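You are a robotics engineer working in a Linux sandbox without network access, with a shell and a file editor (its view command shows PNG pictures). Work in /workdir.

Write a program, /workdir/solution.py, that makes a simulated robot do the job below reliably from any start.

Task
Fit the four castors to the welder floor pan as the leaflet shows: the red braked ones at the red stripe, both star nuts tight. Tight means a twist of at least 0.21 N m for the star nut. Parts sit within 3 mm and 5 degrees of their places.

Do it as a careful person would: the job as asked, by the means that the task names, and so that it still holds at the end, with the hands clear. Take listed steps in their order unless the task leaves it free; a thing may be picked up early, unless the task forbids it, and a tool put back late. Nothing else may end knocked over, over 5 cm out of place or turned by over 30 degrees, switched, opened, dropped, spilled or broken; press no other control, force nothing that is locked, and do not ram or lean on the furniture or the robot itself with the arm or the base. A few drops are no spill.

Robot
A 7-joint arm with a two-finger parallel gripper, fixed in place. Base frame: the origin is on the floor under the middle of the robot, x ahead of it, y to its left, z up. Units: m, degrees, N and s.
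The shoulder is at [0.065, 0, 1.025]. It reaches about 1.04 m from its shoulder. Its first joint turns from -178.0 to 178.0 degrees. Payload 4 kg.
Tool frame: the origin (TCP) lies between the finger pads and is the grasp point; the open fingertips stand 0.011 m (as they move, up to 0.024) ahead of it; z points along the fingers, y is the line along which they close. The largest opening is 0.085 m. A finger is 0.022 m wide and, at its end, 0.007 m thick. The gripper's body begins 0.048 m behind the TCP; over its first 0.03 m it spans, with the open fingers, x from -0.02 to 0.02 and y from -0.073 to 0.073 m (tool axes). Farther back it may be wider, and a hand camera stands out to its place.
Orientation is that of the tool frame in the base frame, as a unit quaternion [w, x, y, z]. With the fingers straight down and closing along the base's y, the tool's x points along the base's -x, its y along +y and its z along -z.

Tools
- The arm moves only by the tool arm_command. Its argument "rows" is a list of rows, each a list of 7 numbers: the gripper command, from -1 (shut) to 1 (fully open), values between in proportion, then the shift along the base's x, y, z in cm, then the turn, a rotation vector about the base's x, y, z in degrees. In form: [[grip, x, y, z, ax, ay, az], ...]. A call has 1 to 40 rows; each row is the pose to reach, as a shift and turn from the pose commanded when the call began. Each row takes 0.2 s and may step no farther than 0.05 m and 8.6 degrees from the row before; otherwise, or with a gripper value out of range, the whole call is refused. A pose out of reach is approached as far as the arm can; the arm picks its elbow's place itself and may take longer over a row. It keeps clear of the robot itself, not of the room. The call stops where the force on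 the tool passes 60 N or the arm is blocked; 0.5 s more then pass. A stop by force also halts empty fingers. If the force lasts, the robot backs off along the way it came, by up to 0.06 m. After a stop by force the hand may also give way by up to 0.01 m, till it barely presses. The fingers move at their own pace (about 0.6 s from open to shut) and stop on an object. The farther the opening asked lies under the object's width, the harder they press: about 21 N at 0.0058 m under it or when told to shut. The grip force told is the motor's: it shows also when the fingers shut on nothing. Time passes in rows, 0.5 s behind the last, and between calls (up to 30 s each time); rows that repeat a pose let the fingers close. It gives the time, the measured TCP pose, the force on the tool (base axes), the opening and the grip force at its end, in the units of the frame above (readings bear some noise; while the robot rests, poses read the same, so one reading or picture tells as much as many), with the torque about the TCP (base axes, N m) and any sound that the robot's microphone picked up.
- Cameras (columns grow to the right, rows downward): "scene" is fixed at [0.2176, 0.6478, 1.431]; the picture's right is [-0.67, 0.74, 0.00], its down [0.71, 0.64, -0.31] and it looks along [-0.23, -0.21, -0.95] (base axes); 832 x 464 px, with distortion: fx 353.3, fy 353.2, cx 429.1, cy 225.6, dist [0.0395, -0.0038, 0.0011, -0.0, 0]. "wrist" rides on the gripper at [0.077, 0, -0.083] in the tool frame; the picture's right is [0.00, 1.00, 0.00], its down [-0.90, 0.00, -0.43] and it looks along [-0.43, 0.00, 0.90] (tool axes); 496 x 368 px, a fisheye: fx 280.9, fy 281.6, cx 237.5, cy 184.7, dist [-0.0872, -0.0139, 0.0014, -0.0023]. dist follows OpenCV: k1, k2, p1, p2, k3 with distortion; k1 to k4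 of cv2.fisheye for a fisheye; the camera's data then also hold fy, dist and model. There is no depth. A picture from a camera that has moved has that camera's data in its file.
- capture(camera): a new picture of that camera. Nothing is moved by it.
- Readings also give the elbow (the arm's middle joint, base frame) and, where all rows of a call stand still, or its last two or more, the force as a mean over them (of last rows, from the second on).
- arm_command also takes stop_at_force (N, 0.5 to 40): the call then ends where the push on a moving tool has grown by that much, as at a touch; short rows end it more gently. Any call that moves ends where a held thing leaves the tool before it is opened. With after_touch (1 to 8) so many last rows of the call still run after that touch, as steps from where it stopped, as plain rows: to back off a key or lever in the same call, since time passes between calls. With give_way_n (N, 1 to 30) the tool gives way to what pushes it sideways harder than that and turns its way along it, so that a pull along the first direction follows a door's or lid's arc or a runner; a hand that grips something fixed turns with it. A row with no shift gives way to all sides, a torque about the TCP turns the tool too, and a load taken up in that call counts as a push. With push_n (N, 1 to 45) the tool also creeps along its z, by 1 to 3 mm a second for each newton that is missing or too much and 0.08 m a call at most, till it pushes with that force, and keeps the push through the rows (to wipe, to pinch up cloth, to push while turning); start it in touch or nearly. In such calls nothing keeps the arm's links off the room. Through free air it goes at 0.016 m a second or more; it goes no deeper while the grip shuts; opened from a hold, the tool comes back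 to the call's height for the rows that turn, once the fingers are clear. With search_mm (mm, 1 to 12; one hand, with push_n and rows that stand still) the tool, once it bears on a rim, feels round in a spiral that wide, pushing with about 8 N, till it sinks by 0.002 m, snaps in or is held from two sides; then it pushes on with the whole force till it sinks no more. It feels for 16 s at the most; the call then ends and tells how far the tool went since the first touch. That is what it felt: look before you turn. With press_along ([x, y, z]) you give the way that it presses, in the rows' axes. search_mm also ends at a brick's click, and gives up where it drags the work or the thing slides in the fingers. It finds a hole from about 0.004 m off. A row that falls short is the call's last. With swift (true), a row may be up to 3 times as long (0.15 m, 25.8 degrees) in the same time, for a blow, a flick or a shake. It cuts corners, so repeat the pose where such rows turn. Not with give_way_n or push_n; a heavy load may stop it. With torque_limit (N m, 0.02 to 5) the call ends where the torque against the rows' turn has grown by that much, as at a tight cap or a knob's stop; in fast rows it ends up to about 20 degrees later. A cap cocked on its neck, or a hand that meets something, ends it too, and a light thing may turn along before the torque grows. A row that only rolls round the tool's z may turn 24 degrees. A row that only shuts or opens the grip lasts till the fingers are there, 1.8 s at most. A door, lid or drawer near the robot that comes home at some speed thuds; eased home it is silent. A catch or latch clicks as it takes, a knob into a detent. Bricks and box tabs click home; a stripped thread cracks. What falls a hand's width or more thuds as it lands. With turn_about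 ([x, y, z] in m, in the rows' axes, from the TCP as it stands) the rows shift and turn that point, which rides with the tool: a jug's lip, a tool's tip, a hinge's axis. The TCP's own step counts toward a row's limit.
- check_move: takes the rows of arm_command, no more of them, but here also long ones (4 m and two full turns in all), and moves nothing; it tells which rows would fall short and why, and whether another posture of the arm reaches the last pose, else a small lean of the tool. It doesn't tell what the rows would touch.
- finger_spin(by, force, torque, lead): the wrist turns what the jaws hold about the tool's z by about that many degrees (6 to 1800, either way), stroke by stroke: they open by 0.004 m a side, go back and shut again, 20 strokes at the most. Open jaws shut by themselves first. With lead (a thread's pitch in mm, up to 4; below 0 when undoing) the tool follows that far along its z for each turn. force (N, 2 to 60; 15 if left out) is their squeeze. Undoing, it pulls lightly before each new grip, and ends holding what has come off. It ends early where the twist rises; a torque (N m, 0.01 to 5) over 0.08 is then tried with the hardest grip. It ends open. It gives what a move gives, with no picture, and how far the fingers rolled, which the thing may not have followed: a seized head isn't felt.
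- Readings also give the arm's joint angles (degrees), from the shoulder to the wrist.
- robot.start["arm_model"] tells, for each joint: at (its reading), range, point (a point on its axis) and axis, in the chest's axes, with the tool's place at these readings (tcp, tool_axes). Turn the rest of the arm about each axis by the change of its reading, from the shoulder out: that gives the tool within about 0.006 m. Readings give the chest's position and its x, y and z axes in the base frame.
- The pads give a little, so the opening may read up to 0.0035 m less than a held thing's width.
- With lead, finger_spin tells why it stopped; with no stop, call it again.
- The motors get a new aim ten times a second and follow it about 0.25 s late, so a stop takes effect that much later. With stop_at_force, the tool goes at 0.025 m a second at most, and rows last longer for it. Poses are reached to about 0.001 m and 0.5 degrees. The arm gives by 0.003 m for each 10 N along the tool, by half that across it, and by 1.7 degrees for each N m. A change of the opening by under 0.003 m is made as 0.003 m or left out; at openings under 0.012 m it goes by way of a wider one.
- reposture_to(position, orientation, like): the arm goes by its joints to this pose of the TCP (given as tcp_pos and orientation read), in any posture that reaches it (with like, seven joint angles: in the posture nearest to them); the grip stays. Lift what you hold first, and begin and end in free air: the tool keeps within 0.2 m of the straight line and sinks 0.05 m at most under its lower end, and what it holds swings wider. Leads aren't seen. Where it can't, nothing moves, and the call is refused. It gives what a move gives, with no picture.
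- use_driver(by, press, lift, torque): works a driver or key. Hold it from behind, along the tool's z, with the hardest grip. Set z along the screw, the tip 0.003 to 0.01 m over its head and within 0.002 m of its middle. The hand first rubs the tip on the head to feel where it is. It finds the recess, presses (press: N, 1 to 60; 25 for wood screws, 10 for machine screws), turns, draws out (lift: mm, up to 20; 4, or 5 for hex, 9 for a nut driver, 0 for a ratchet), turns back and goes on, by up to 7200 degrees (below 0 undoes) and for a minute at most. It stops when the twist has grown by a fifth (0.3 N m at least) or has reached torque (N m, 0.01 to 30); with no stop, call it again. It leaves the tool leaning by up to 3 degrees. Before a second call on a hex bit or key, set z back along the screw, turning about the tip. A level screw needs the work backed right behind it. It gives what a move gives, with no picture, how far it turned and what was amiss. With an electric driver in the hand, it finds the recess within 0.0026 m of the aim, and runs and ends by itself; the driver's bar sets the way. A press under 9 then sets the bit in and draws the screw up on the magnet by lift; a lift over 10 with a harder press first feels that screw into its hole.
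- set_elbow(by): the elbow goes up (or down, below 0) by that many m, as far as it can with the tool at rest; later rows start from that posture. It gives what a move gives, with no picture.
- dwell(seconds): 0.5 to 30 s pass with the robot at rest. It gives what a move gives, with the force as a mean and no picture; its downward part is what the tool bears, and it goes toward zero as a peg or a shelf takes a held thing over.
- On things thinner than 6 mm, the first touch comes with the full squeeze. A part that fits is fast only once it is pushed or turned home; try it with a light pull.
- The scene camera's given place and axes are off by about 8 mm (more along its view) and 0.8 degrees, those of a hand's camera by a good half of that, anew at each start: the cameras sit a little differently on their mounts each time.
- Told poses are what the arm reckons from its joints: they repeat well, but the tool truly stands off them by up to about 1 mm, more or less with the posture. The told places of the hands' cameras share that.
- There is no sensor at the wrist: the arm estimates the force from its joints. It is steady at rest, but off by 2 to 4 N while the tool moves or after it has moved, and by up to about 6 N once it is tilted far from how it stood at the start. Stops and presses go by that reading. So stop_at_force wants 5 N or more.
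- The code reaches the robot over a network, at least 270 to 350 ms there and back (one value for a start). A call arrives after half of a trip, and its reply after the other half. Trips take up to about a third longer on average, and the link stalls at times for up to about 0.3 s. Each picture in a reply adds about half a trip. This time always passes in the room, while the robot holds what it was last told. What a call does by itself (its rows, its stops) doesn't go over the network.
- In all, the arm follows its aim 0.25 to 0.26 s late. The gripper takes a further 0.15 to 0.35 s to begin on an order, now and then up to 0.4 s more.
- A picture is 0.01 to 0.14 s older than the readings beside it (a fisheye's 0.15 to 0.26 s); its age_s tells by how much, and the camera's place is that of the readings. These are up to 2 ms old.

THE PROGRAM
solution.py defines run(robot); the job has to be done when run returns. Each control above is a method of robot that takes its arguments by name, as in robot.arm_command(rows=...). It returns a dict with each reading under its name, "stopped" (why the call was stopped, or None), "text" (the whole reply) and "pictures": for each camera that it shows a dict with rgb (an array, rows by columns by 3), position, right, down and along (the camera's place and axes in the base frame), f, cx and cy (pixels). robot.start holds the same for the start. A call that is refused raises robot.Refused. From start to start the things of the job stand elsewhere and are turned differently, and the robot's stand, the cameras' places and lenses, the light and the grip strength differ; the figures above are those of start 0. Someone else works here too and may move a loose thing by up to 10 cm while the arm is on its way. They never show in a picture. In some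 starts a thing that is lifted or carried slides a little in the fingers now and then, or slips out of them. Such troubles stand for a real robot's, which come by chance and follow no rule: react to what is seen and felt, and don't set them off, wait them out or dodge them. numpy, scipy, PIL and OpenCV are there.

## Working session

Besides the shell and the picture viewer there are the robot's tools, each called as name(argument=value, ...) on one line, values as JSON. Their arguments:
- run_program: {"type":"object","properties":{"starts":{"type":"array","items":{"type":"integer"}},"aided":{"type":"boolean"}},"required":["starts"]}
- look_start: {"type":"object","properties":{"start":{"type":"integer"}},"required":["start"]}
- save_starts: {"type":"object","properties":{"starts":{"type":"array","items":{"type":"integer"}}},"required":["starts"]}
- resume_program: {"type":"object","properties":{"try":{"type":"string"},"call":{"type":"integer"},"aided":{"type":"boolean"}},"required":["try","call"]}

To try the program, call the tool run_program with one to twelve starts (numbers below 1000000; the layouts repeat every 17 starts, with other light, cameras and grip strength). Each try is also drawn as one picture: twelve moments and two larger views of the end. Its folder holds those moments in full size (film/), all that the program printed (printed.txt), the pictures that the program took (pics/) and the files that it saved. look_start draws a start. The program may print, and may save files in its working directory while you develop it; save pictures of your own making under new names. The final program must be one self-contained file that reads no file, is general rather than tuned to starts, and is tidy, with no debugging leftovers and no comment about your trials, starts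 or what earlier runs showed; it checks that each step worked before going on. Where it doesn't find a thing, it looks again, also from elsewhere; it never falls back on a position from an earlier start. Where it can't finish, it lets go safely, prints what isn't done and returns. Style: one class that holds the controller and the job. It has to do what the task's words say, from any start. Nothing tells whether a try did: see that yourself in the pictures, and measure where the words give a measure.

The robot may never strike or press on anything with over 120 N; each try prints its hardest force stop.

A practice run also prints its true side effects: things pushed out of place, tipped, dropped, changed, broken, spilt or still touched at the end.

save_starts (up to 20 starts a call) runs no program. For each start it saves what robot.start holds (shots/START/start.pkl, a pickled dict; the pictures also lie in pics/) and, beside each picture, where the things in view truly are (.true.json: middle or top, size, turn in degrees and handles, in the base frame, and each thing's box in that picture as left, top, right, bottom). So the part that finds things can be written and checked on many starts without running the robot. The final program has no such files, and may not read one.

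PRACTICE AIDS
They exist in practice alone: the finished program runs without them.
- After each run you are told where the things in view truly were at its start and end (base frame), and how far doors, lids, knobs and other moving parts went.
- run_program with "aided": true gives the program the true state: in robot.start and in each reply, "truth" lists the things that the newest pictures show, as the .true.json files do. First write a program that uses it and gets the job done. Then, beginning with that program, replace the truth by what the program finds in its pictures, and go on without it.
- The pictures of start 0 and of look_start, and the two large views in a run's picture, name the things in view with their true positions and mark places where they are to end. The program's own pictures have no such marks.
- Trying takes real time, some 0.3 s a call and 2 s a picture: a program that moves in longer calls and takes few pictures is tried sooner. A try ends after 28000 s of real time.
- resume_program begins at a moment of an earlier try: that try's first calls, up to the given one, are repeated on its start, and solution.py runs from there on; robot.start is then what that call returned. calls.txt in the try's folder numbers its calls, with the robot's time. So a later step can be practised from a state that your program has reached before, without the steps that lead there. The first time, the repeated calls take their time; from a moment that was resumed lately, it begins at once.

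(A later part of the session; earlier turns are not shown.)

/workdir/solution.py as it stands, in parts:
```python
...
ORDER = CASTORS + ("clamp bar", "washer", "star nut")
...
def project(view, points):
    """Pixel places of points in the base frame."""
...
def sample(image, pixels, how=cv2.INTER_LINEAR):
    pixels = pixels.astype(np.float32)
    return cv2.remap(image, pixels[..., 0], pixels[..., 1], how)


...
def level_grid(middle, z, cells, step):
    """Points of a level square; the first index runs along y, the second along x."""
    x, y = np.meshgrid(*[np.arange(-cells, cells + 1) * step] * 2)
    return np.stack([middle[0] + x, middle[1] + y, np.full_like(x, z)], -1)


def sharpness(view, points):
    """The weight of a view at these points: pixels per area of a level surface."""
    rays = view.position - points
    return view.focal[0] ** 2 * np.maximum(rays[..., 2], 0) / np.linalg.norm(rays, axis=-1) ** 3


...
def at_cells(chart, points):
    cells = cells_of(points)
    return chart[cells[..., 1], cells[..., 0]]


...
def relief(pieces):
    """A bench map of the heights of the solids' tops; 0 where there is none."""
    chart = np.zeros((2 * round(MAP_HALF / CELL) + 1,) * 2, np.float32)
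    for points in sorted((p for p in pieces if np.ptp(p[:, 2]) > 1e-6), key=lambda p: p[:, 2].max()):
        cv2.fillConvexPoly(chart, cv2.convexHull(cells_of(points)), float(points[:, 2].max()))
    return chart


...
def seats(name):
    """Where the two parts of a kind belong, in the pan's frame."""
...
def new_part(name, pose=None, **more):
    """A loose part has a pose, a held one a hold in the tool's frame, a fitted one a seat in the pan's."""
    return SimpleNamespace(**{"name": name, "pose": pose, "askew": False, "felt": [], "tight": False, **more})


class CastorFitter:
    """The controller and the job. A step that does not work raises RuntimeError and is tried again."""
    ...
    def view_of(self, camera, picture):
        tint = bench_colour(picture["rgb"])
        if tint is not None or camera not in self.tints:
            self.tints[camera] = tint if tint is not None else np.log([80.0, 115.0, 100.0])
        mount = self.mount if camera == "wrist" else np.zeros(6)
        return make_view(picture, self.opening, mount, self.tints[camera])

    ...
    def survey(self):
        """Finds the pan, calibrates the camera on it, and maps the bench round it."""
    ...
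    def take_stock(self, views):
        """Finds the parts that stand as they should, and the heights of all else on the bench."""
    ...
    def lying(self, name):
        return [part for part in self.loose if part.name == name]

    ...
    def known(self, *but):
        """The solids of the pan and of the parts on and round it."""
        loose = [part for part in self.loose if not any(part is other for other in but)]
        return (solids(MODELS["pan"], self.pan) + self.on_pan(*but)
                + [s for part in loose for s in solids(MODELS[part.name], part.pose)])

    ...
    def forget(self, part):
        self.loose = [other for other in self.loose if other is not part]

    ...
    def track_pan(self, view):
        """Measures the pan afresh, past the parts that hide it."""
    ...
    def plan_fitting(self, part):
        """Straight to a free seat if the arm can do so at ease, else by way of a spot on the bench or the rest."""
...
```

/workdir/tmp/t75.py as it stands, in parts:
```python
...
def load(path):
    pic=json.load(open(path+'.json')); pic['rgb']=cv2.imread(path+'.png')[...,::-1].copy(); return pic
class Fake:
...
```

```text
start 203: the program ran to its end; ended at 1933 s after 870 calls; force stops 0; side effects: none; picture: runs/037_start203/film.png
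truly, at the start (base frame, m): welder floor pan middle [0.404, 0.449, 0.756], turned 43.0 degrees; braked castor middle [0.432, 0.25, 0.732], turned 164.0 degrees; braked castor middle [0.215, 0.597, 0.732], turned -118.0 degrees; clamp bar middle [0.053, 0.538, 0.739], turned 64.0 degrees; wide washer middle [0.168, 0.411, 0.746], turned -31.0 degrees; plain castor middle [0.257, 0.732, 0.732], turned -131.0 degrees; plain castor middle [0.609, 0.363, 0.732], turned -164.0 degrees; clamp bar middle [0.497, 0.164, 0.739], turned -75.0 degrees; wide washer middle [0.218, 0.382, 0.746], turned -31.0 degrees; star nut middle [0.082, 0.419, 0.736], turned 68.0 degrees; star nut middle [0.285, 0.169, 0.736], turned -149.0 degrees; braked castor wheel middle [0.418, 0.253, 0.771], turned to -0.0 degrees (shut 0.0, open 360.0); braked castor fork middle [0.427, 0.251, 0.752], turned to 0.0 degrees (shut 0.0, open 360.0); braked castor pedal middle [0.399, 0.259, 0.742], turned to -0.0 degrees (shut 0.0, open 24.0); plain castor wheel middle [0.596, 0.359, 0.771], turned to -0.0 degrees (shut 0.0, open 360.0); plain castor fork middle [0.605, 0.361, 0.752], turned to 0.0 degrees (shut 0.0, open 360.0)
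truly, at the end (base frame, m): welder floor pan middle [0.402, 0.449, 0.756], turned 44.0 degrees; braked castor middle [0.382, 0.339, 0.752], turned -46.0 degrees; braked castor middle [0.291, 0.434, 0.752], turned 134.0 degrees; clamp bar middle [0.336, 0.387, 0.76], turned 44.0 degrees; plain castor middle [0.422, 0.559, 0.752], turned 134.0 degrees; plain castor middle [0.512, 0.463, 0.752], turned -46.0 degrees; clamp bar middle [0.466, 0.511, 0.76], turned -137.0 degrees; star nut middle [0.337, 0.387, 0.778], turned -17.0 degrees; star nut middle [0.467, 0.511, 0.778], turned -99.0 degrees; plain castor wheel middle [0.412, 0.569, 0.791], turned to -1.1 degrees (shut 0.0, open 360.0); plain castor wheel middle [0.522, 0.453, 0.791], turned to 0.3 degrees (shut 0.0, open 360.0); plain castor fork middle [0.418, 0.563, 0.772], turned to 0.2 degrees (shut 0.0, open 360.0); plain castor fork middle [0.516, 0.459, 0.772], turned to 0.0 degrees (shut 0.0, open 360.0); castor base leaflet middle [0.547, 0.686, 0.863], turned -44.0 degrees; braked castor wheel middle [0.391, 0.329, 0.791], turned to -1.1 degrees (shut 0.0, open 360.0); braked castor wheel middle [0.281, 0.444, 0.791], turned to -73.5 degrees (shut 0.0, open 360.0)
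truly, parts that move: braked castor wheel turns from 0 (shut) to 360 (open) degrees: -0 at the start, -80.2 to 14 on the way, -0.6 at the end; braked castor fork turns from 0 (shut) to 360 (open) degrees: 0 at the start, -29.7 to 32.9 on the way, 2.2 at the end; braked castor pedal turns from 0 (shut) to 24 (open) degrees: -0 at the start, -0 to 0.2 on the way, -0 at the end; plain castor wheel turns from 0 (shut) to 360 (open) degrees: -0 at the start, -1.1 to -0 on the way, -1.1 at the end; plain castor fork turns from 0 (shut) to 360 (open) degrees: 0 at the start, -0.4 to 0.7 on the way, 0.3 at the end; braked castor wheel turns from 0 (shut) to 360 (open) degrees: -0 at the start, -0 to -0 on the way, -0 at the end; braked castor wheel turns from 0 (shut) to 360 (open) degrees: -0 at the start, -0 to -0 on the way, -0 at the end; braked castor wheel turns from 0 (shut) to 360 (open) degrees: -0.5 at the start, -0.5 to -0.5 on the way, -0.5 at the end
Setback after 93 s: the arm did not get through (stopped in row 5: the held thing left the tool; the commanded pose is now the measured one)
Setback after 196 s: the fingers missed the braked castor
Setback after 316 s: the arm did not get through (None)
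Setback after 683 s: the clamp bar is not where it was
Setback after 904 s: no washer can be reached
Setback after 941 s: no washer can be reached
Setback after 978 s: no washer can be reached
Setback after 1016 s: no washer can be reached
Setback after 1055 s: no washer can be reached
Done: all four castors are fitted and both nuts are tight.

start 204: the program ran to its end; ended at 1343 s after 593 calls; force stops 0; side effects: none; picture: runs/037_start204/film.png
truly, at the start (base frame, m): welder floor pan middle [0.388, 0.551, 0.756], turned -45.0 degrees; braked castor middle [0.461, 0.359, 0.732], turned 81.0 degrees; braked castor middle [0.162, 0.685, 0.732], turned 103.0 degrees; clamp bar middle [0.06, 0.649, 0.739], turned 19.0 degrees; wide washer middle [0.267, 0.418, 0.746], turned -42.0 degrees; plain castor middle [0.255, 0.704, 0.732], turned -146.0 degrees; plain castor middle [0.578, 0.386, 0.732], turned -19.0 degrees; clamp bar middle [0.382, 0.256, 0.739], turned -171.0 degrees; wide washer middle [0.311, 0.38, 0.746], turned -42.0 degrees; star nut middle [0.12, 0.563, 0.736], turned 61.0 degrees; star nut middle [0.271, 0.324, 0.736], turned -121.0 degrees; braked castor wheel middle [0.463, 0.373, 0.771], turned to -0.0 degrees (shut 0.0, open 360.0); braked castor fork middle [0.462, 0.364, 0.752], turned to 0.0 degrees (shut 0.0, open 360.0); braked castor pedal middle [0.466, 0.393, 0.742], turned to -0.0 degrees (shut 0.0, open 24.0); washer rest middle [0.289, 0.399, 0.737], turned -42.0 degrees; plain castor wheel middle [0.591, 0.381, 0.771], turned to -0.0 degrees (shut 0.0, open 360.0)
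truly, at the end (base frame, m): welder floor pan middle [0.388, 0.551, 0.756], turned -45.0 degrees; braked castor middle [0.372, 0.661, 0.752], turned 45.0 degrees; braked castor middle [0.278, 0.568, 0.752], turned -135.0 degrees; clamp bar middle [0.451, 0.487, 0.76], turned -45.0 degrees; plain castor middle [0.405, 0.44, 0.752], turned -135.0 degrees; plain castor middle [0.498, 0.533, 0.752], turned 45.0 degrees; clamp bar middle [0.325, 0.614, 0.76], turned 135.0 degrees; star nut middle [0.451, 0.486, 0.778], turned 3.0 degrees; star nut middle [0.325, 0.615, 0.778], turned -119.0 degrees; plain castor wheel middle [0.395, 0.431, 0.791], turned to -0.4 degrees (shut 0.0, open 360.0); plain castor wheel middle [0.508, 0.542, 0.791], turned to -3.9 degrees (shut 0.0, open 360.0); plain castor fork middle [0.401, 0.437, 0.772], turned to -0.2 degrees (shut 0.0, open 360.0); plain castor fork middle [0.502, 0.536, 0.772], turned to -0.0 degrees (shut 0.0, open 360.0); braked castor wheel middle [0.269, 0.559, 0.791], turned to -80.3 degrees (shut 0.0, open 360.0); braked castor wheel middle [0.382, 0.671, 0.791], turned to -1.1 degrees (shut 0.0, open 360.0); braked castor fork middle [0.275, 0.565, 0.772], turned to 0.4 degrees (shut 0.0, open 360.0)
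truly, parts that move: braked castor wheel turns from 0 (shut) to 360 (open) degrees: -0 at the start, -80.6 to 15 on the way, -80.3 at the end; braked castor fork turns from 0 (shut) to 360 (open) degrees: 0 at the start, -0.5 to 0.6 on the way, 0.4 at the end; braked castor pedal turns from 0 (shut) to 24 (open) degrees: -0 at the start, -0 to -0 on the way, -0 at the end; plain castor wheel turns from 0 (shut) to 360 (open) degrees: -0 at the start, -3.2 to -0 on the way, -0 at the end; plain castor fork turns from 0 (shut) to 360 (open) degrees: 0 at the start, -0.3 to 0.1 on the way, -0.2 at the end; braked castor fork turns from 0 (shut) to 360 (open) degrees: 0.1 at the start, 0.1 to 0.1 on the way, 0.1 at the end; braked castor fork turns from 0 (shut) to 360 (open) degrees: 0.4 at the start, 0.2 to 0.4 on the way, 0.2 at the end; braked castor fork turns from 0 (shut) to 360 (open) degrees: 0.1 at the start, 0.1 to 0.1 on the way, 0.1 at the end
Done: all four castors are fitted and both nuts are tight.

start 205: the program ran to its end; ended at 1318 s after 582 calls; force stops 0; side effects: none; picture: runs/037_start205/film.png
truly, at the start (base frame, m): welder floor pan middle [0.311, 0.513, 0.756], turned -49.0 degrees; braked castor middle [0.438, 0.366, 0.732], turned -150.0 degrees; braked castor middle [0.068, 0.612, 0.732], turned -106.0 degrees; clamp bar middle [0.169, 0.707, 0.739], turned 52.0 degrees; wide washer middle [0.179, 0.387, 0.746], turned -36.0 degrees; plain castor middle [0.242, 0.741, 0.732], turned -124.0 degrees; plain castor middle [0.514, 0.407, 0.732], turned 20.0 degrees; clamp bar middle [0.441, 0.194, 0.739], turned 179.0 degrees; wide washer middle [0.225, 0.353, 0.746], turned -36.0 degrees; star nut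 middle [0.083, 0.443, 0.736], turned 51.0 degrees; star nut middle [0.388, 0.28, 0.736], turned -24.0 degrees; braked castor wheel middle [0.426, 0.359, 0.771], turned to -0.0 degrees (shut 0.0, open 360.0); braked castor fork middle [0.434, 0.363, 0.752], turned to 0.0 degrees (shut 0.0, open 360.0); braked castor pedal middle [0.408, 0.349, 0.742], turned to -0.0 degrees (shut 0.0, open 24.0); plain castor wheel middle [0.528, 0.412, 0.771], turned to -0.0 degrees (shut 0.0, open 360.0); plain castor fork middle [0.519, 0.409, 0.752], turned to 0.0 degrees (shut 0.0, open 360.0)
truly, at the end (base frame, m): welder floor pan middle [0.311, 0.513, 0.756], turned -49.0 degrees; braked castor middle [0.202, 0.538, 0.752], turned -139.0 degrees; braked castor middle [0.302, 0.623, 0.752], turned 41.0 degrees; clamp bar middle [0.252, 0.58, 0.76], turned -49.0 degrees; plain castor middle [0.321, 0.402, 0.752], turned -139.0 degrees; plain castor middle [0.42, 0.488, 0.752], turned 41.0 degrees; clamp bar middle [0.371, 0.444, 0.76], turned 132.0 degrees; star nut middle [0.37, 0.445, 0.778], turned 40.0 degrees; star nut middle [0.252, 0.581, 0.778], turned -34.0 degrees; plain castor wheel middle [0.31, 0.393, 0.791], turned to -1.6 degrees (shut 0.0, open 360.0); plain castor wheel middle [0.43, 0.497, 0.791], turned to -0.6 degrees (shut 0.0, open 360.0); plain castor fork middle [0.317, 0.399, 0.772], turned to 0.2 degrees (shut 0.0, open 360.0); plain castor fork middle [0.424, 0.491, 0.772], turned to 0.1 degrees (shut 0.0, open 360.0); braked castor wheel middle [0.312, 0.633, 0.791], turned to -2.0 degrees (shut 0.0, open 360.0); braked castor wheel middle [0.192, 0.528, 0.791], turned to 1.0 degrees (shut 0.0, open 360.0); braked castor fork middle [0.306, 0.627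, 0.772], turned to 0.7 degrees (shut 0.0, open 360.0)
truly, parts that move: braked castor wheel turns from 0 (shut) to 360 (open) degrees: -0 at the start, -2 to 0.1 on the way, -2 at the end; braked castor fork turns from 0 (shut) to 360 (open) degrees: 0 at the start, -0.2 to 0.8 on the way, 0.7 at the end; braked castor pedal turns from 0 (shut) to 24 (open) degrees: -0 at the start, -0 to -0 on the way, -0 at the end; plain castor wheel turns from 0 (shut) to 360 (open) degrees: -0 at the start, -0.8 to 0.1 on the way, -0.8 at the end; plain castor fork turns from 0 (shut) to 360 (open) degrees: 0 at the start, -0.4 to 0.2 on the way, 0.2 at the end; braked castor wheel turns from 0 (shut) to 360 (open) degrees: -0 at the start, -0 to -0 on the way, -0 at the end; braked castor wheel turns from 0 (shut) to 360 (open) degrees: -0 at the start, -0 to -0 on the way, -0 at the end; braked castor wheel turns from 0 (shut) to 360 (open) degrees: -0 at the start, -0 to -0 on the way, -0 at the end
Done: all four castors are fitted and both nuts are tight.

start 206: the program ran to its end; ended at 1332 s after 575 calls; force stops 0; side effects: none; picture: runs/037_start206/film.png
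truly, at the start (base frame, m): welder floor pan middle [0.326, 0.466, 0.756], turned -44.0 degrees; braked castor middle [0.379, 0.226, 0.732], turned 32.0 degrees; braked castor middle [0.17, 0.584, 0.732], turned -47.0 degrees; clamp bar middle [0.095, 0.744, 0.739], turned 142.0 degrees; wide washer middle [0.171, 0.421, 0.746], turned -43.0 degrees; plain castor middle [0.371, 0.678, 0.732], turned 115.0 degrees; plain castor middle [0.617, 0.365, 0.732], turned -133.0 degrees; clamp bar middle [0.456, 0.576, 0.739], turned -137.0 degrees; wide washer middle [0.213, 0.381, 0.746], turned -43.0 degrees; star nut middle [0.067, 0.482, 0.736], turned -167.0 degrees; star nut middle [0.29, 0.295, 0.736], turned -157.0 degrees; braked castor wheel middle [0.391, 0.234, 0.771], turned to -0.0 degrees (shut 0.0, open 360.0); braked castor fork middle [0.383, 0.229, 0.752], turned to 0.0 degrees (shut 0.0, open 360.0); braked castor pedal middle [0.408, 0.245, 0.742], turned to -0.0 degrees (shut 0.0, open 24.0); plain castor wheel middle [0.607, 0.355, 0.771], turned to -0.0 degrees (shut 0.0, open 360.0); washer rest middle [0.192, 0.401, 0.737], turned -43.0 degrees
truly, at the end (base frame, m): welder floor pan middle [0.327, 0.467, 0.756], turned -45.0 degrees; braked castor middle [0.31, 0.577, 0.752], turned 45.0 degrees; braked castor middle [0.217, 0.483, 0.752], turned -135.0 degrees; clamp bar middle [0.391, 0.404, 0.76], turned 136.0 degrees; plain castor middle [0.438, 0.451, 0.752], turned 46.0 degrees; plain castor middle [0.345, 0.357, 0.752], turned -135.0 degrees; clamp bar middle [0.263, 0.53, 0.76], turned 136.0 degrees; star nut middle [0.263, 0.53, 0.778], turned 124.0 degrees; star nut middle [0.392, 0.404, 0.778], turned -158.0 degrees; plain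 castor wheel middle [0.448, 0.461, 0.791], turned to -1.2 degrees (shut 0.0, open 360.0); plain castor wheel middle [0.335, 0.347, 0.791], turned to -2.1 degrees (shut 0.0, open 360.0); plain castor fork middle [0.441, 0.454, 0.772], turned to -1.4 degrees (shut 0.0, open 360.0); plain castor fork middle [0.342, 0.354, 0.772], turned to -0.4 degrees (shut 0.0, open 360.0); braked castor wheel middle [0.319, 0.587, 0.791], turned to -2.4 degrees (shut 0.0, open 360.0); braked castor wheel middle [0.207, 0.473, 0.791], turned to 1.4 degrees (shut 0.0, open 360.0); braked castor fork middle [0.313, 0.58, 0.772], turned to 0.6 degrees (shut 0.0, open 360.0)
truly, parts that move: braked castor wheel turns from 0 (shut) to 360 (open) degrees: -0 at the start, -2.4 to -0 on the way, -2.4 at the end; braked castor fork turns from 0 (shut) to 360 (open) degrees: 0 at the start, 0 to 1.4 on the way, 0.6 at the end; braked castor pedal turns from 0 (shut) to 24 (open) degrees: -0 at the start, -0 to -0 on the way, -0 at the end; plain castor wheel turns from 0 (shut) to 360 (open) degrees: -0 at the start, -0.9 to 0.2 on the way, -0.9 at the end; braked castor wheel turns from 0 (shut) to 360 (open) degrees: -0 at the start, -0 to -0 on the way, -0 at the end; braked castor wheel turns from 0 (shut) to 360 (open) degrees: -0 at the start, -0 to -0 on the way, -0 at the end; plain castor fork turns from 0 (shut) to 360 (open) degrees: 0 at the start, -1.5 to 0 on the way, -0.3 at the end; braked castor pedal turns from 0 (shut) to 24 (open) degrees: -0 at the start, -0 to -0 on the way, -0 at the end
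Done: all four castors are fitted and both nuts are tight.

start 207: the program ran to its end; ended at 1650 s after 712 calls; force stops 0; side effects: none; picture: runs/037_start207/film.png
truly, at the start (base frame, m): welder floor pan middle [0.5, 0.562, 0.756], turned -71.0 degrees; braked castor middle [0.59, 0.35, 0.732], turned 117.0 degrees; braked castor middle [0.259, 0.683, 0.732], turned -141.0 degrees; clamp bar middle [0.167, 0.596, 0.739], turned 7.0 degrees; wide washer middle [0.276, 0.502, 0.746], turned -42.0 degrees; plain castor middle [0.339, 0.76, 0.732], turned 167.0 degrees; plain castor middle [0.66, 0.253, 0.732], turned 76.0 degrees; clamp bar middle [0.547, 0.211, 0.739], turned 27.0 degrees; wide washer middle [0.319, 0.463, 0.746], turned -42.0 degrees; star nut middle [0.37, 0.406, 0.736], turned -44.0 degrees; star nut middle [0.391, 0.307, 0.736], turned -101.0 degrees; plain castor wheel middle [0.663, 0.267, 0.771], turned to -0.0 degrees (shut 0.0, open 360.0); plain castor fork middle [0.661, 0.258, 0.752], turned to 0.0 degrees (shut 0.0, open 360.0); braked castor wheel middle [0.584, 0.363, 0.771], turned to -0.0 degrees (shut 0.0, open 360.0); braked castor fork middle [0.588, 0.355, 0.752], turned to 0.0 degrees (shut 0.0, open 360.0); braked castor pedal middle [0.574, 0.381, 0.742], turned to -0.0 degrees (shut 0.0, open 24.0)
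truly, at the end (base frame, m): welder floor pan middle [0.499, 0.562, 0.756], turned -71.0 degrees; braked castor middle [0.531, 0.669, 0.752], turned 19.0 degrees; braked castor middle [0.407, 0.625, 0.752], turned -161.0 degrees; clamp bar middle [0.469, 0.647, 0.76], turned -70.0 degrees; plain castor middle [0.591, 0.499, 0.752], turned 19.0 degrees; plain castor middle [0.466, 0.456, 0.752], turned -161.0 degrees; clamp bar middle [0.529, 0.477, 0.76], turned 108.0 degrees; star nut middle [0.469, 0.647, 0.778], turned -68.0 degrees; star nut middle [0.528, 0.477, 0.778], turned -116.0 degrees; braked castor wheel middle [0.393, 0.62, 0.791], turned to -1.4 degrees (shut 0.0, open 360.0); braked castor fork middle [0.402, 0.624, 0.772], turned to 0.8 degrees (shut 0.0, open 360.0); braked castor pedal middle [0.374, 0.613, 0.762], turned to -0.0 degrees (shut 0.0, open 24.0); braked castor wheel middle [0.544, 0.673, 0.791], turned to -0.9 degrees (shut 0.0, open 360.0); braked castor fork middle [0.536, 0.67, 0.772], turned to 0.4 degrees (shut 0.0, open 360.0); plain castor wheel middle [0.453, 0.452, 0.791], turned to -1.3 degrees (shut 0.0, open 360.0); plain castor fork middle [0.461, 0.454, 0.772], turned to -1.4 degrees (shut 0.0, open 360.0)
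truly, parts that move: plain castor wheel turns from 0 (shut) to 360 (open) degrees: -0 at the start, -1.3 to 21.1 on the way, -1.3 at the end; plain castor fork turns from 0 (shut) to 360 (open) degrees: 0 at the start, -1.4 to 1 on the way, -1.4 at the end; braked castor wheel turns from 0 (shut) to 360 (open) degrees: -0 at the start, -0.8 to 0.1 on the way, -0.8 at the end; braked castor fork turns from 0 (shut) to 360 (open) degrees: 0 at the start, -0.2 to 0.9 on the way, 0.7 at the end; braked castor pedal turns from 0 (shut) to 24 (open) degrees: -0 at the start, -0 to -0 on the way, -0 at the end; braked castor wheel turns from 0 (shut) to 360 (open) degrees: -0 at the start, -0 to -0 on the way, -0 at the end; braked castor wheel turns from 0 (shut) to 360 (open) degrees: -0 at the start, -0 to -0 on the way, -0 at the end; braked castor pedal turns from 0 (shut) to 24 (open) degrees: -0 at the start, -0 to -0 on the way, -0 at the end
Done: all four castors are fitted and both nuts are tight.

start 208: the program ran to its end; ended at 1343 s after 592 calls; force stops 0; side effects: none; picture: runs/037_start208/film.png
truly, at the start (base frame, m): welder floor pan middle [0.409, 0.453, 0.756], turned -47.0 degrees; braked castor middle [0.545, 0.271, 0.732], turned -121.0 degrees; braked castor middle [0.257, 0.571, 0.732], turned -72.0 degrees; clamp bar middle [0.078, 0.581, 0.739], turned 122.0 degrees; wide washer middle [0.356, 0.292, 0.746], turned -50.0 degrees; plain castor middle [0.215, 0.648, 0.732], turned -47.0 degrees; plain castor middle [0.61, 0.385, 0.732], turned -54.0 degrees; clamp bar middle [0.531, 0.13, 0.739], turned 167.0 degrees; wide washer middle [0.393, 0.248, 0.746], turned -50.0 degrees; star nut middle [0.197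, 0.514, 0.736], turned -93.0 degrees; star nut middle [0.416, 0.167, 0.736], turned -35.0 degrees; braked castor wheel middle [0.261, 0.558, 0.771], turned to -0.0 degrees (shut 0.0, open 360.0); braked castor fork middle [0.258, 0.566, 0.752], turned to 0.0 degrees (shut 0.0, open 360.0); braked castor pedal middle [0.267, 0.538, 0.742], turned to -0.0 degrees (shut 0.0, open 24.0); plain castor wheel middle [0.224, 0.637, 0.771], turned to -0.0 degrees (shut 0.0, open 360.0); plain castor fork middle [0.218, 0.644, 0.752], turned to 0.0 degrees (shut 0.0, open 360.0)
truly, at the end (base frame, m): welder floor pan middle [0.409, 0.453, 0.756], turned -47.0 degrees; braked castor middle [0.299, 0.474, 0.752], turned -138.0 degrees; braked castor middle [0.396, 0.563, 0.752], turned 43.0 degrees; clamp bar middle [0.469, 0.386, 0.76], turned 133.0 degrees; plain castor middle [0.421, 0.342, 0.752], turned -137.0 degrees; plain castor middle [0.518, 0.431, 0.752], turned 43.0 degrees; clamp bar middle [0.348, 0.519, 0.76], turned 133.0 degrees; star nut middle [0.348, 0.519, 0.778], turned -86.0 degrees; star nut middle [0.47, 0.387, 0.778], turned -30.0 degrees; plain castor wheel middle [0.411, 0.333, 0.791], turned to -1.3 degrees (shut 0.0, open 360.0); plain castor wheel middle [0.529, 0.441, 0.791], turned to -1.5 degrees (shut 0.0, open 360.0); plain castor fork middle [0.418, 0.339, 0.772], turned to 0.9 degrees (shut 0.0, open 360.0); plain castor fork middle [0.522, 0.435, 0.772], turned to -1.4 degrees (shut 0.0, open 360.0); braked castor wheel middle [0.406, 0.573, 0.791], turned to -1.4 degrees (shut 0.0, open 360.0); braked castor wheel middle [0.289, 0.464, 0.791], turned to 0.5 degrees (shut 0.0, open 360.0); washer rest middle [0.375, 0.27, 0.737],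 turned -50.0 degrees
truly, parts that move: braked castor wheel turns from 0 (shut) to 360 (open) degrees: -0 at the start, -1.4 to -0 on the way, -1.4 at the end; braked castor fork turns from 0 (shut) to 360 (open) degrees: 0 at the start, -0.1 to 0.8 on the way, 0.2 at the end; braked castor pedal turns from 0 (shut) to 24 (open) degrees: -0 at the start, -0 to -0 on the way, -0 at the end; plain castor wheel turns from 0 (shut) to 360 (open) degrees: -0 at the start, -0.4 to -0 on the way, -0.4 at the end; plain castor fork turns from 0 (shut) to 360 (open) degrees: 0 at the start, 0 to 0.8 on the way, 0.8 at the end; braked castor wheel turns from 0 (shut) to 360 (open) degrees: -0 at the start, -0 to -0 on the way, -0 at the end; braked castor wheel turns from 0 (shut) to 360 (open) degrees: -0 at the start, -0 to -0 on the way, -0 at the end; braked castor pedal turns from 0 (shut) to 24 (open) degrees: -0 at the start, -0 to -0 on the way, -0 at the end
Done: all four castors are fitted and both nuts are tight.

start 209: the program ran to its end; ended at 1416 s after 619 calls; force stops 0; side effects: none; picture: runs/037_start209/film.png
truly, at the start (base frame, m): welder floor pan middle [0.357, 0.544, 0.756], turned 15.0 degrees; braked castor middle [0.446, 0.265, 0.732], turned 64.0 degrees; braked castor middle [0.094, 0.632, 0.732], turned 16.0 degrees; clamp bar middle [0.188, 0.8, 0.739], turned -43.0 degrees; wide washer middle [0.156, 0.423, 0.746], turned -48.0 degrees; plain castor middle [0.216, 0.687, 0.732], turned 48.0 degrees; plain castor middle [0.474, 0.378, 0.732], turned -107.0 degrees; clamp bar middle [0.542, 0.257, 0.739], turned 133.0 degrees; wide washer middle [0.195, 0.38, 0.746], turned -48.0 degrees; star nut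 middle [0.07, 0.527, 0.736], turned -130.0 degrees; star nut middle [0.344, 0.206, 0.736], turned 4.0 degrees; braked castor wheel middle [0.108, 0.636, 0.771], turned to -0.0 degrees (shut 0.0, open 360.0); washer rest middle [0.175, 0.402, 0.737], turned -48.0 degrees; braked castor fork middle [0.099, 0.634, 0.752], turned to 0.0 degrees (shut 0.0, open 360.0); braked castor pedal middle [0.127, 0.642, 0.742], turned to -0.0 degrees (shut 0.0, open 24.0); brass outlet guide middle [-0.019, 0.7, 0.746], turned 45.0 degrees
truly, at the end (base frame, m): welder floor pan middle [0.358, 0.545, 0.756], turned 16.0 degrees; braked castor middle [0.253, 0.584, 0.752], turned 106.0 degrees; braked castor middle [0.288, 0.458, 0.752], turned -74.0 degrees; clamp bar middle [0.444, 0.569, 0.76], turned 16.0 degrees; plain castor middle [0.426, 0.633, 0.752], turned 106.0 degrees; plain castor middle [0.462, 0.506, 0.752], turned -74.0 degrees; clamp bar middle [0.271, 0.521, 0.76], turned -164.0 degrees; star nut middle [0.271, 0.521, 0.778], turned 155.0 degrees; star nut middle [0.444, 0.569, 0.778], turned -39.0 degrees; plain castor wheel middle [0.466, 0.493, 0.791], turned to -0.3 degrees (shut 0.0, open 360.0); plain castor fork middle [0.463, 0.501, 0.772], turned to 0.2 degrees (shut 0.0, open 360.0); plain castor wheel middle [0.423, 0.647, 0.791], turned to -0.1 degrees (shut 0.0, open 360.0); plain castor fork middle [0.425, 0.638, 0.772], turned to -0.6 degrees (shut 0.0, open 360.0); braked castor wheel middle [0.292, 0.444, 0.791], turned to 0.2 degrees (shut 0.0, open 360.0); braked castor fork middle [0.29, 0.453, 0.772], turned to -0.1 degrees (shut 0.0, open 360.0); braked castor wheel middle [0.25, 0.598, 0.791], turned to -0.8 degrees (shut 0.0, open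 360.0)
truly, parts that move: braked castor wheel turns from 0 (shut) to 360 (open) degrees: -0 at the start, -0.4 to 0.5 on the way, 0.2 at the end; braked castor fork turns from 0 (shut) to 360 (open) degrees: 0 at the start, -0.3 to 0.3 on the way, -0.1 at the end; braked castor pedal turns from 0 (shut) to 24 (open) degrees: -0 at the start, -0 to -0 on the way, -0 at the end; plain castor wheel turns from 0 (shut) to 360 (open) degrees: -0 at the start, -0 to -0 on the way, -0 at the end; plain castor fork turns from 0 (shut) to 360 (open) degrees: 0 at the start, 0 to 0 on the way, 0 at the end; plain castor wheel turns from 0 (shut) to 360 (open) degrees: -0 at the start, -0 to -0 on the way, -0 at the end; plain castor fork turns from 0 (shut) to 360 (open) degrees: 0 at the start, 0 to 0 on the way, 0 at the end; plain castor fork turns from 0 (shut) to 360 (open) degrees: 0 at the start, -0.5 to 0.7 on the way, 0.2 at the end
Setback after 354 s: the clamp bar could not be lifted (stopped in row 4: the held thing left the tool; the commanded pose is now the measured one)
Done: all four castors are fitted and both nuts are tight.

start 210: the program ran to its end; ended at 1523 s after 691 calls; force stops 0; side effects: none; picture: runs/037_start210/film.png
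truly, at the start (base frame, m): welder floor pan middle [0.364, 0.478, 0.756], turned 132.0 degrees; braked castor middle [0.503, 0.299, 0.732], turned -166.0 degrees; braked castor middle [0.216, 0.626, 0.732], turned 174.0 degrees; clamp bar middle [0.187, 0.454, 0.739], turned 55.0 degrees; wide washer middle [0.22, 0.374, 0.746], turned -45.0 degrees; plain castor middle [0.29, 0.769, 0.732], turned 98.0 degrees; plain castor middle [0.629, 0.364, 0.732], turned 155.0 degrees; clamp bar middle [0.384, 0.235, 0.739], turned -80.0 degrees; wide washer middle [0.261, 0.333, 0.746], turned -45.0 degrees; star nut middle [0.142, 0.405, 0.736], turned -27.0 degrees; star nut middle [0.326, 0.297, 0.736], turned 37.0 degrees; washer rest middle [0.24, 0.354, 0.737], turned -45.0 degrees; braked castor wheel middle [0.489, 0.295, 0.771], turned to -0.0 degrees (shut 0.0, open 360.0); braked castor pedal middle [0.469, 0.291, 0.742], turned to -0.0 degrees (shut 0.0, open 24.0); braked castor fork middle [0.498, 0.297, 0.752], turned to 0.0 degrees (shut 0.0, open 360.0); braked castor wheel middle [0.202, 0.628, 0.771], turned to -0.0 degrees (shut 0.0, open 360.0)
truly, at the end (base frame, m): welder floor pan middle [0.365, 0.479, 0.756], turned 132.0 degrees; braked castor middle [0.376, 0.368, 0.752], turned -138.0 degrees; braked castor middle [0.474, 0.456, 0.752], turned 42.0 degrees; clamp bar middle [0.304, 0.545, 0.76], turned -47.0 degrees; plain castor middle [0.353, 0.59, 0.752], turned 42.0 degrees; plain castor middle [0.255, 0.501, 0.752], turned -138.0 degrees; clamp bar middle [0.425, 0.412, 0.76], turned -47.0 degrees; star nut middle [0.425, 0.412, 0.778], turned -85.0 degrees; star nut middle [0.304, 0.545, 0.778], turned -30.0 degrees; plain castor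 wheel middle [0.245, 0.492, 0.791], turned to -0.3 degrees (shut 0.0, open 360.0); plain castor wheel middle [0.363, 0.599, 0.791], turned to 1.4 degrees (shut 0.0, open 360.0); plain castor fork middle [0.251, 0.498, 0.772], turned to -0.3 degrees (shut 0.0, open 360.0); plain castor fork middle [0.357, 0.593, 0.772], turned to 0.6 degrees (shut 0.0, open 360.0); braked castor wheel middle [0.366, 0.359, 0.791], turned to -1.2 degrees (shut 0.0, open 360.0); braked castor wheel middle [0.484, 0.465, 0.791], turned to -1.4 degrees (shut 0.0, open 360.0); braked castor fork middle [0.372, 0.365, 0.772], turned to -0.1 degrees (shut 0.0, open 360.0)
truly, parts that move: braked castor wheel turns from 0 (shut) to 360 (open) degrees: -0 at the start, -0 to -0 on the way, -0 at the end; braked castor pedal turns from 0 (shut) to 24 (open) degrees: -0 at the start, -0 to -0 on the way, -0 at the end; braked castor fork turns from 0 (shut) to 360 (open) degrees: 0 at the start, -0.3 to 0.3 on the way, -0.1 at the end; braked castor wheel turns from 0 (shut) to 360 (open) degrees: -0 at the start, -0 to -0 on the way, -0 at the end; braked castor wheel turns from 0 (shut) to 360 (open) degrees: -0 at the start, -2.3 to 0.4 on the way, -1.2 at the end; plain castor wheel turns from 0 (shut) to 360 (open) degrees: -0 at the start, -0.2 to 2.8 on the way, -0.2 at the end; plain castor fork turns from 0 (shut) to 360 (open) degrees: 0 at the start, -0.8 to 0.5 on the way, -0.3 at the end; braked castor wheel turns from 0 (shut) to 360 (open) degrees: -0.1 at the start, -0.3 to 0.2 on the way, -0.3 at the end
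Setback after 294 s: the arm did not get through (stopped in row 6: the held thing left the tool; the commanded pose is now the measured one)
Setback after 468 s: the clamp bar is not where it was
Setback after 1085 s: the arm did not get through (stopped in row 5: the held thing left the tool; the commanded pose is now the measured one)
Done: all four castors are fitted and both nuts are tight.

start 211: the program ran to its end; ended at 1282 s after 567 calls; force stops 0; side effects: none; picture: runs/037_start211/film.png
truly, at the start (base frame, m): welder floor pan middle [0.402, 0.552, 0.756], turned -41.0 degrees; braked castor middle [0.433, 0.284, 0.732], turned 28.0 degrees; braked castor middle [0.16, 0.558, 0.732], turned -87.0 degrees; clamp bar middle [0.117, 0.665, 0.739], turned 97.0 degrees; wide washer middle [0.243, 0.421, 0.746], turned -50.0 degrees; plain castor middle [0.238, 0.725, 0.732], turned -79.0 degrees; plain castor middle [0.542, 0.379, 0.732], turned -16.0 degrees; clamp bar middle [0.328, 0.291, 0.739], turned -133.0 degrees; wide washer middle [0.281, 0.377, 0.746], turned -50.0 degrees; star nut middle [0.213, 0.498, 0.736], turned 6.0 degrees; star nut middle [0.482, 0.335, 0.736], turned 160.0 degrees; braked castor wheel middle [0.161, 0.544, 0.771], turned to -0.0 degrees (shut 0.0, open 360.0); braked castor fork middle [0.161, 0.553, 0.752], turned to 0.0 degrees (shut 0.0, open 360.0); braked castor pedal middle [0.162, 0.524, 0.742], turned to -0.0 degrees (shut 0.0, open 24.0); washer rest middle [0.262, 0.399, 0.737], turned -50.0 degrees; plain castor wheel middle [0.24, 0.711, 0.771], turned to -0.0 degrees (shut 0.0, open 360.0)
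truly, at the end (base frame, m): welder floor pan middle [0.401, 0.552, 0.756], turned -42.0 degrees; braked castor middle [0.378, 0.661, 0.752], turned 48.0 degrees; braked castor middle [0.291, 0.562, 0.752], turned -131.0 degrees; clamp bar middle [0.334, 0.612, 0.76], turned 139.0 degrees; plain castor middle [0.425, 0.443, 0.752], turned -132.0 degrees; plain castor middle [0.513, 0.542, 0.752], turned 49.0 degrees; clamp bar middle [0.469, 0.493, 0.76], turned -41.0 degrees; star nut middle [0.469, 0.492, 0.778], turned 18.0 degrees; star nut middle [0.334, 0.612, 0.778], turned 149.0 degrees; plain castor wheel middle [0.416, 0.433, 0.791], turned to -1.5 degrees (shut 0.0, open 360.0); plain castor wheel middle [0.522, 0.553, 0.791], turned to -1.4 degrees (shut 0.0, open 360.0); plain castor fork middle [0.422, 0.44, 0.772], turned to 0.3 degrees (shut 0.0, open 360.0); plain castor fork middle [0.516, 0.546, 0.772], turned to 0.5 degrees (shut 0.0, open 360.0); braked castor wheel middle [0.387, 0.671, 0.791], turned to -1.7 degrees (shut 0.0, open 360.0); braked castor wheel middle [0.281, 0.552, 0.791], turned to 0.6 degrees (shut 0.0, open 360.0); braked castor fork middle [0.381, 0.664, 0.772], turned to 0.5 degrees (shut 0.0, open 360.0)
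truly, parts that move: braked castor wheel turns from 0 (shut) to 360 (open) degrees: -0 at the start, -1.7 to -0 on the way, -1.7 at the end; braked castor fork turns from 0 (shut) to 360 (open) degrees: 0 at the start, -1 to 0.5 on the way, 0.5 at the end; braked castor pedal turns from 0 (shut) to 24 (open) degrees: -0 at the start, -0 to -0 on the way, -0 at the end; plain castor wheel turns from 0 (shut) to 360 (open) degrees: -0 at the start, -0.7 to 0.1 on the way, -0.7 at the end; plain castor fork turns from 0 (shut) to 360 (open) degrees: 0 at the start, 0 to 0.5 on the way, 0.4 at the end; plain castor wheel turns from 0 (shut) to 360 (open) degrees: -0 at the start, -0 to -0 on the way, -0 at the end; plain castor wheel turns from 0 (shut) to 360 (open) degrees: -0 at the start, -0 to -0 on the way, -0 at the end; braked castor wheel turns from 0 (shut) to 360 (open) degrees: -0 at the start, -0 to -0 on the way, -0 at the end
Done: all four castors are fitted and both nuts are tight.
```

```bash
cd /workdir/tmp && export OMP_NUM_THREADS=1 OPENBLAS_NUM_THREADS=1 && cp ../solution.py sol_037.py && cat > t76.py <<'E'
# rebuild the state of a final-build run from its pictures
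from t75 import *
import os
def captures(run):
    t=[float(l.split()[1]) for l in open(f'/workdir/runs/{run}/calls.txt') if l.split()[-1]=='capture']
    p=sorted(glob.glob(f'/workdir/runs/{run}/pics/*.png'),key=lambda p:int(p.split('/')[-1].split('_')[0]))[2:]
    assert len(t)==len(p),(len(t),len(p))
    return [(a,b[:-4]) for a,b in zip(t,p)]
def surveyed(run):
    rb=Fake(run); f=S.CastorFitter(rb); f.unflip=lambda:None
    cache=f'/workdir/tmp/state_{run}.pkl'
    if os.path.exists(cache): vars(f).update(pickle.load(open(cache,'rb')))
    else:
        f.survey(); pickle.dump({k:v for k,v in vars(f).items() if k not in('robot','unflip')},open(cache,'wb'))
    return f
def views_at(f,run,t0,t1,opening=0.04):
    f.opening=opening
    return [f.view_of('wrist',load(p)) for t,p in captures(run) if t0<t<=t1 and 'wrist' in p]
def chart(f,views,half=0.42):
    g=S.level_grid(f.pan[:3,3],f.bench+0.005,int(half/0.001),0.001); tot=0; w=1e-9
    for v in views:
        px=S.project(v,g); k=S.sample(v.clear,px)*S.sharpness(v,g)**4; tot=tot+k[...,None]*S.sample(v.rgb.astype(np.float32),px); w=w+k
    im=np.clip(1.3*tot/w[...,None],0,255).astype(np.uint8)
    for m,c in ((S.at_cells(f.clutter,g),(255,0,255)),(S.at_cells(S.relief(f.known()),g)>0,(0,255,255))):
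        cv2.drawContours(im,cv2.findContours(m.astype(np.uint8),cv2.RETR_LIST,cv2.CHAIN_APPROX_NONE)[0],-1,c,1)
    return im[::-1]
if __name__=='__main__':
    ims=[]
    for run,spans,done in (('037_start202',[(666,706),(706,749)],1),('037_start203',[(904,942),(1055,1095)],None)):
        f=surveyed(run); print(run,[(p.name[:6],p.pose[:2,3].round(3).tolist()) for p in f.loose])
        f.loose=[p for p in f.loose if p.name in('washer','washer rest','star nut')]
        f.fitted=[S.new_part(n,seat=s) for n in S.ORDER[:3] for s in S.seats(n)]
        if done: f.fitted.append(S.new_part('washer',seat=S.seats('washer')[0])); f.forget(min(f.lying('washer'),key=lambda p:p.pose[1,3]))
        for t0,t1 in spans:
            views=views_at(f,run,t0,t1); f.track_pan(views[4]); f.take_stock(views)
            print(t0,len(views),[(p.name[:8],p.pose[:3,3].round(3).tolist()) for p in f.loose],[round(f.plan_fitting(p).cost,1) for p in f.lying('washer')])
            ims.append(chart(f,views))
    cv2.imwrite('m.png',np.vstack([np.hstack(ims[:2]),np.hstack(ims[2:])])[...,::-1])
E
time python t76.py
```

```text
037_start202 [('braked', [0.487, 0.307]), ('braked', [0.204, 0.77]), ('plain ', [0.288, 0.813]), ('plain ', [0.533, 0.415]), ('clamp ', [0.454, 0.232]), ('clamp ', [0.1, 0.62]), ('washer', [0.255, 0.377]), ('star n', [0.362, 0.282]), ('star n', [0.1, 0.5]), ('washer', [0.241, 0.403]), ('washer', [0.268, 0.352])]
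666 8 [('washer r', [0.255, 0.377, 0.73]), ('star nut', [0.362, 0.281, 0.73]), ('star nut', [0.1, 0.5, 0.73]), ('washer', [0.241, 0.403, 0.745])] [30.0]
706 7 [('washer r', [0.255, 0.377, 0.73]), ('star nut', [0.362, 0.282, 0.73]), ('star nut', [0.1, 0.5, 0.73]), ('washer', [0.241, 0.403, 0.745])] [30.0]
037_start203 [('braked', [0.216, 0.596]), ('braked', [0.432, 0.249]), ('plain ', [0.61, 0.361]), ('plain ', [0.259, 0.731]), ('clamp ', [0.498, 0.163]), ('clamp ', [0.054, 0.537]), ('washer', [0.195, 0.395]), ('star n', [0.286, 0.169]), ('star n', [0.083, 0.419]), ('washer', [0.169, 0.411]), ('washer', [0.218, 0.381])]
904 7 [('washer r', [0.195, 0.395, 0.73]), ('star nut', [0.083, 0.419, 0.73]), ('star nut', [0.286, 0.168, 0.73]), ('washer', [0.169, 0.411, 0.745]), ('washer', [0.218, 0.381, 0.745])] [30.0, np.float64(4.2)]
1055 8 [('washer r', [0.193, 0.397, 0.73]), ('star nut', [0.083, 0.419, 0.73]), ('star nut', [0.285, 0.168, 0.73]), ('washer', [0.169, 0.412, 0.745]), ('washer', [0.218, 0.381, 0.745])] [np.float64(4.2), np.float64(4.2)]
real	2m35.662s
user	2m25.936s
sys	0m11.265s
```

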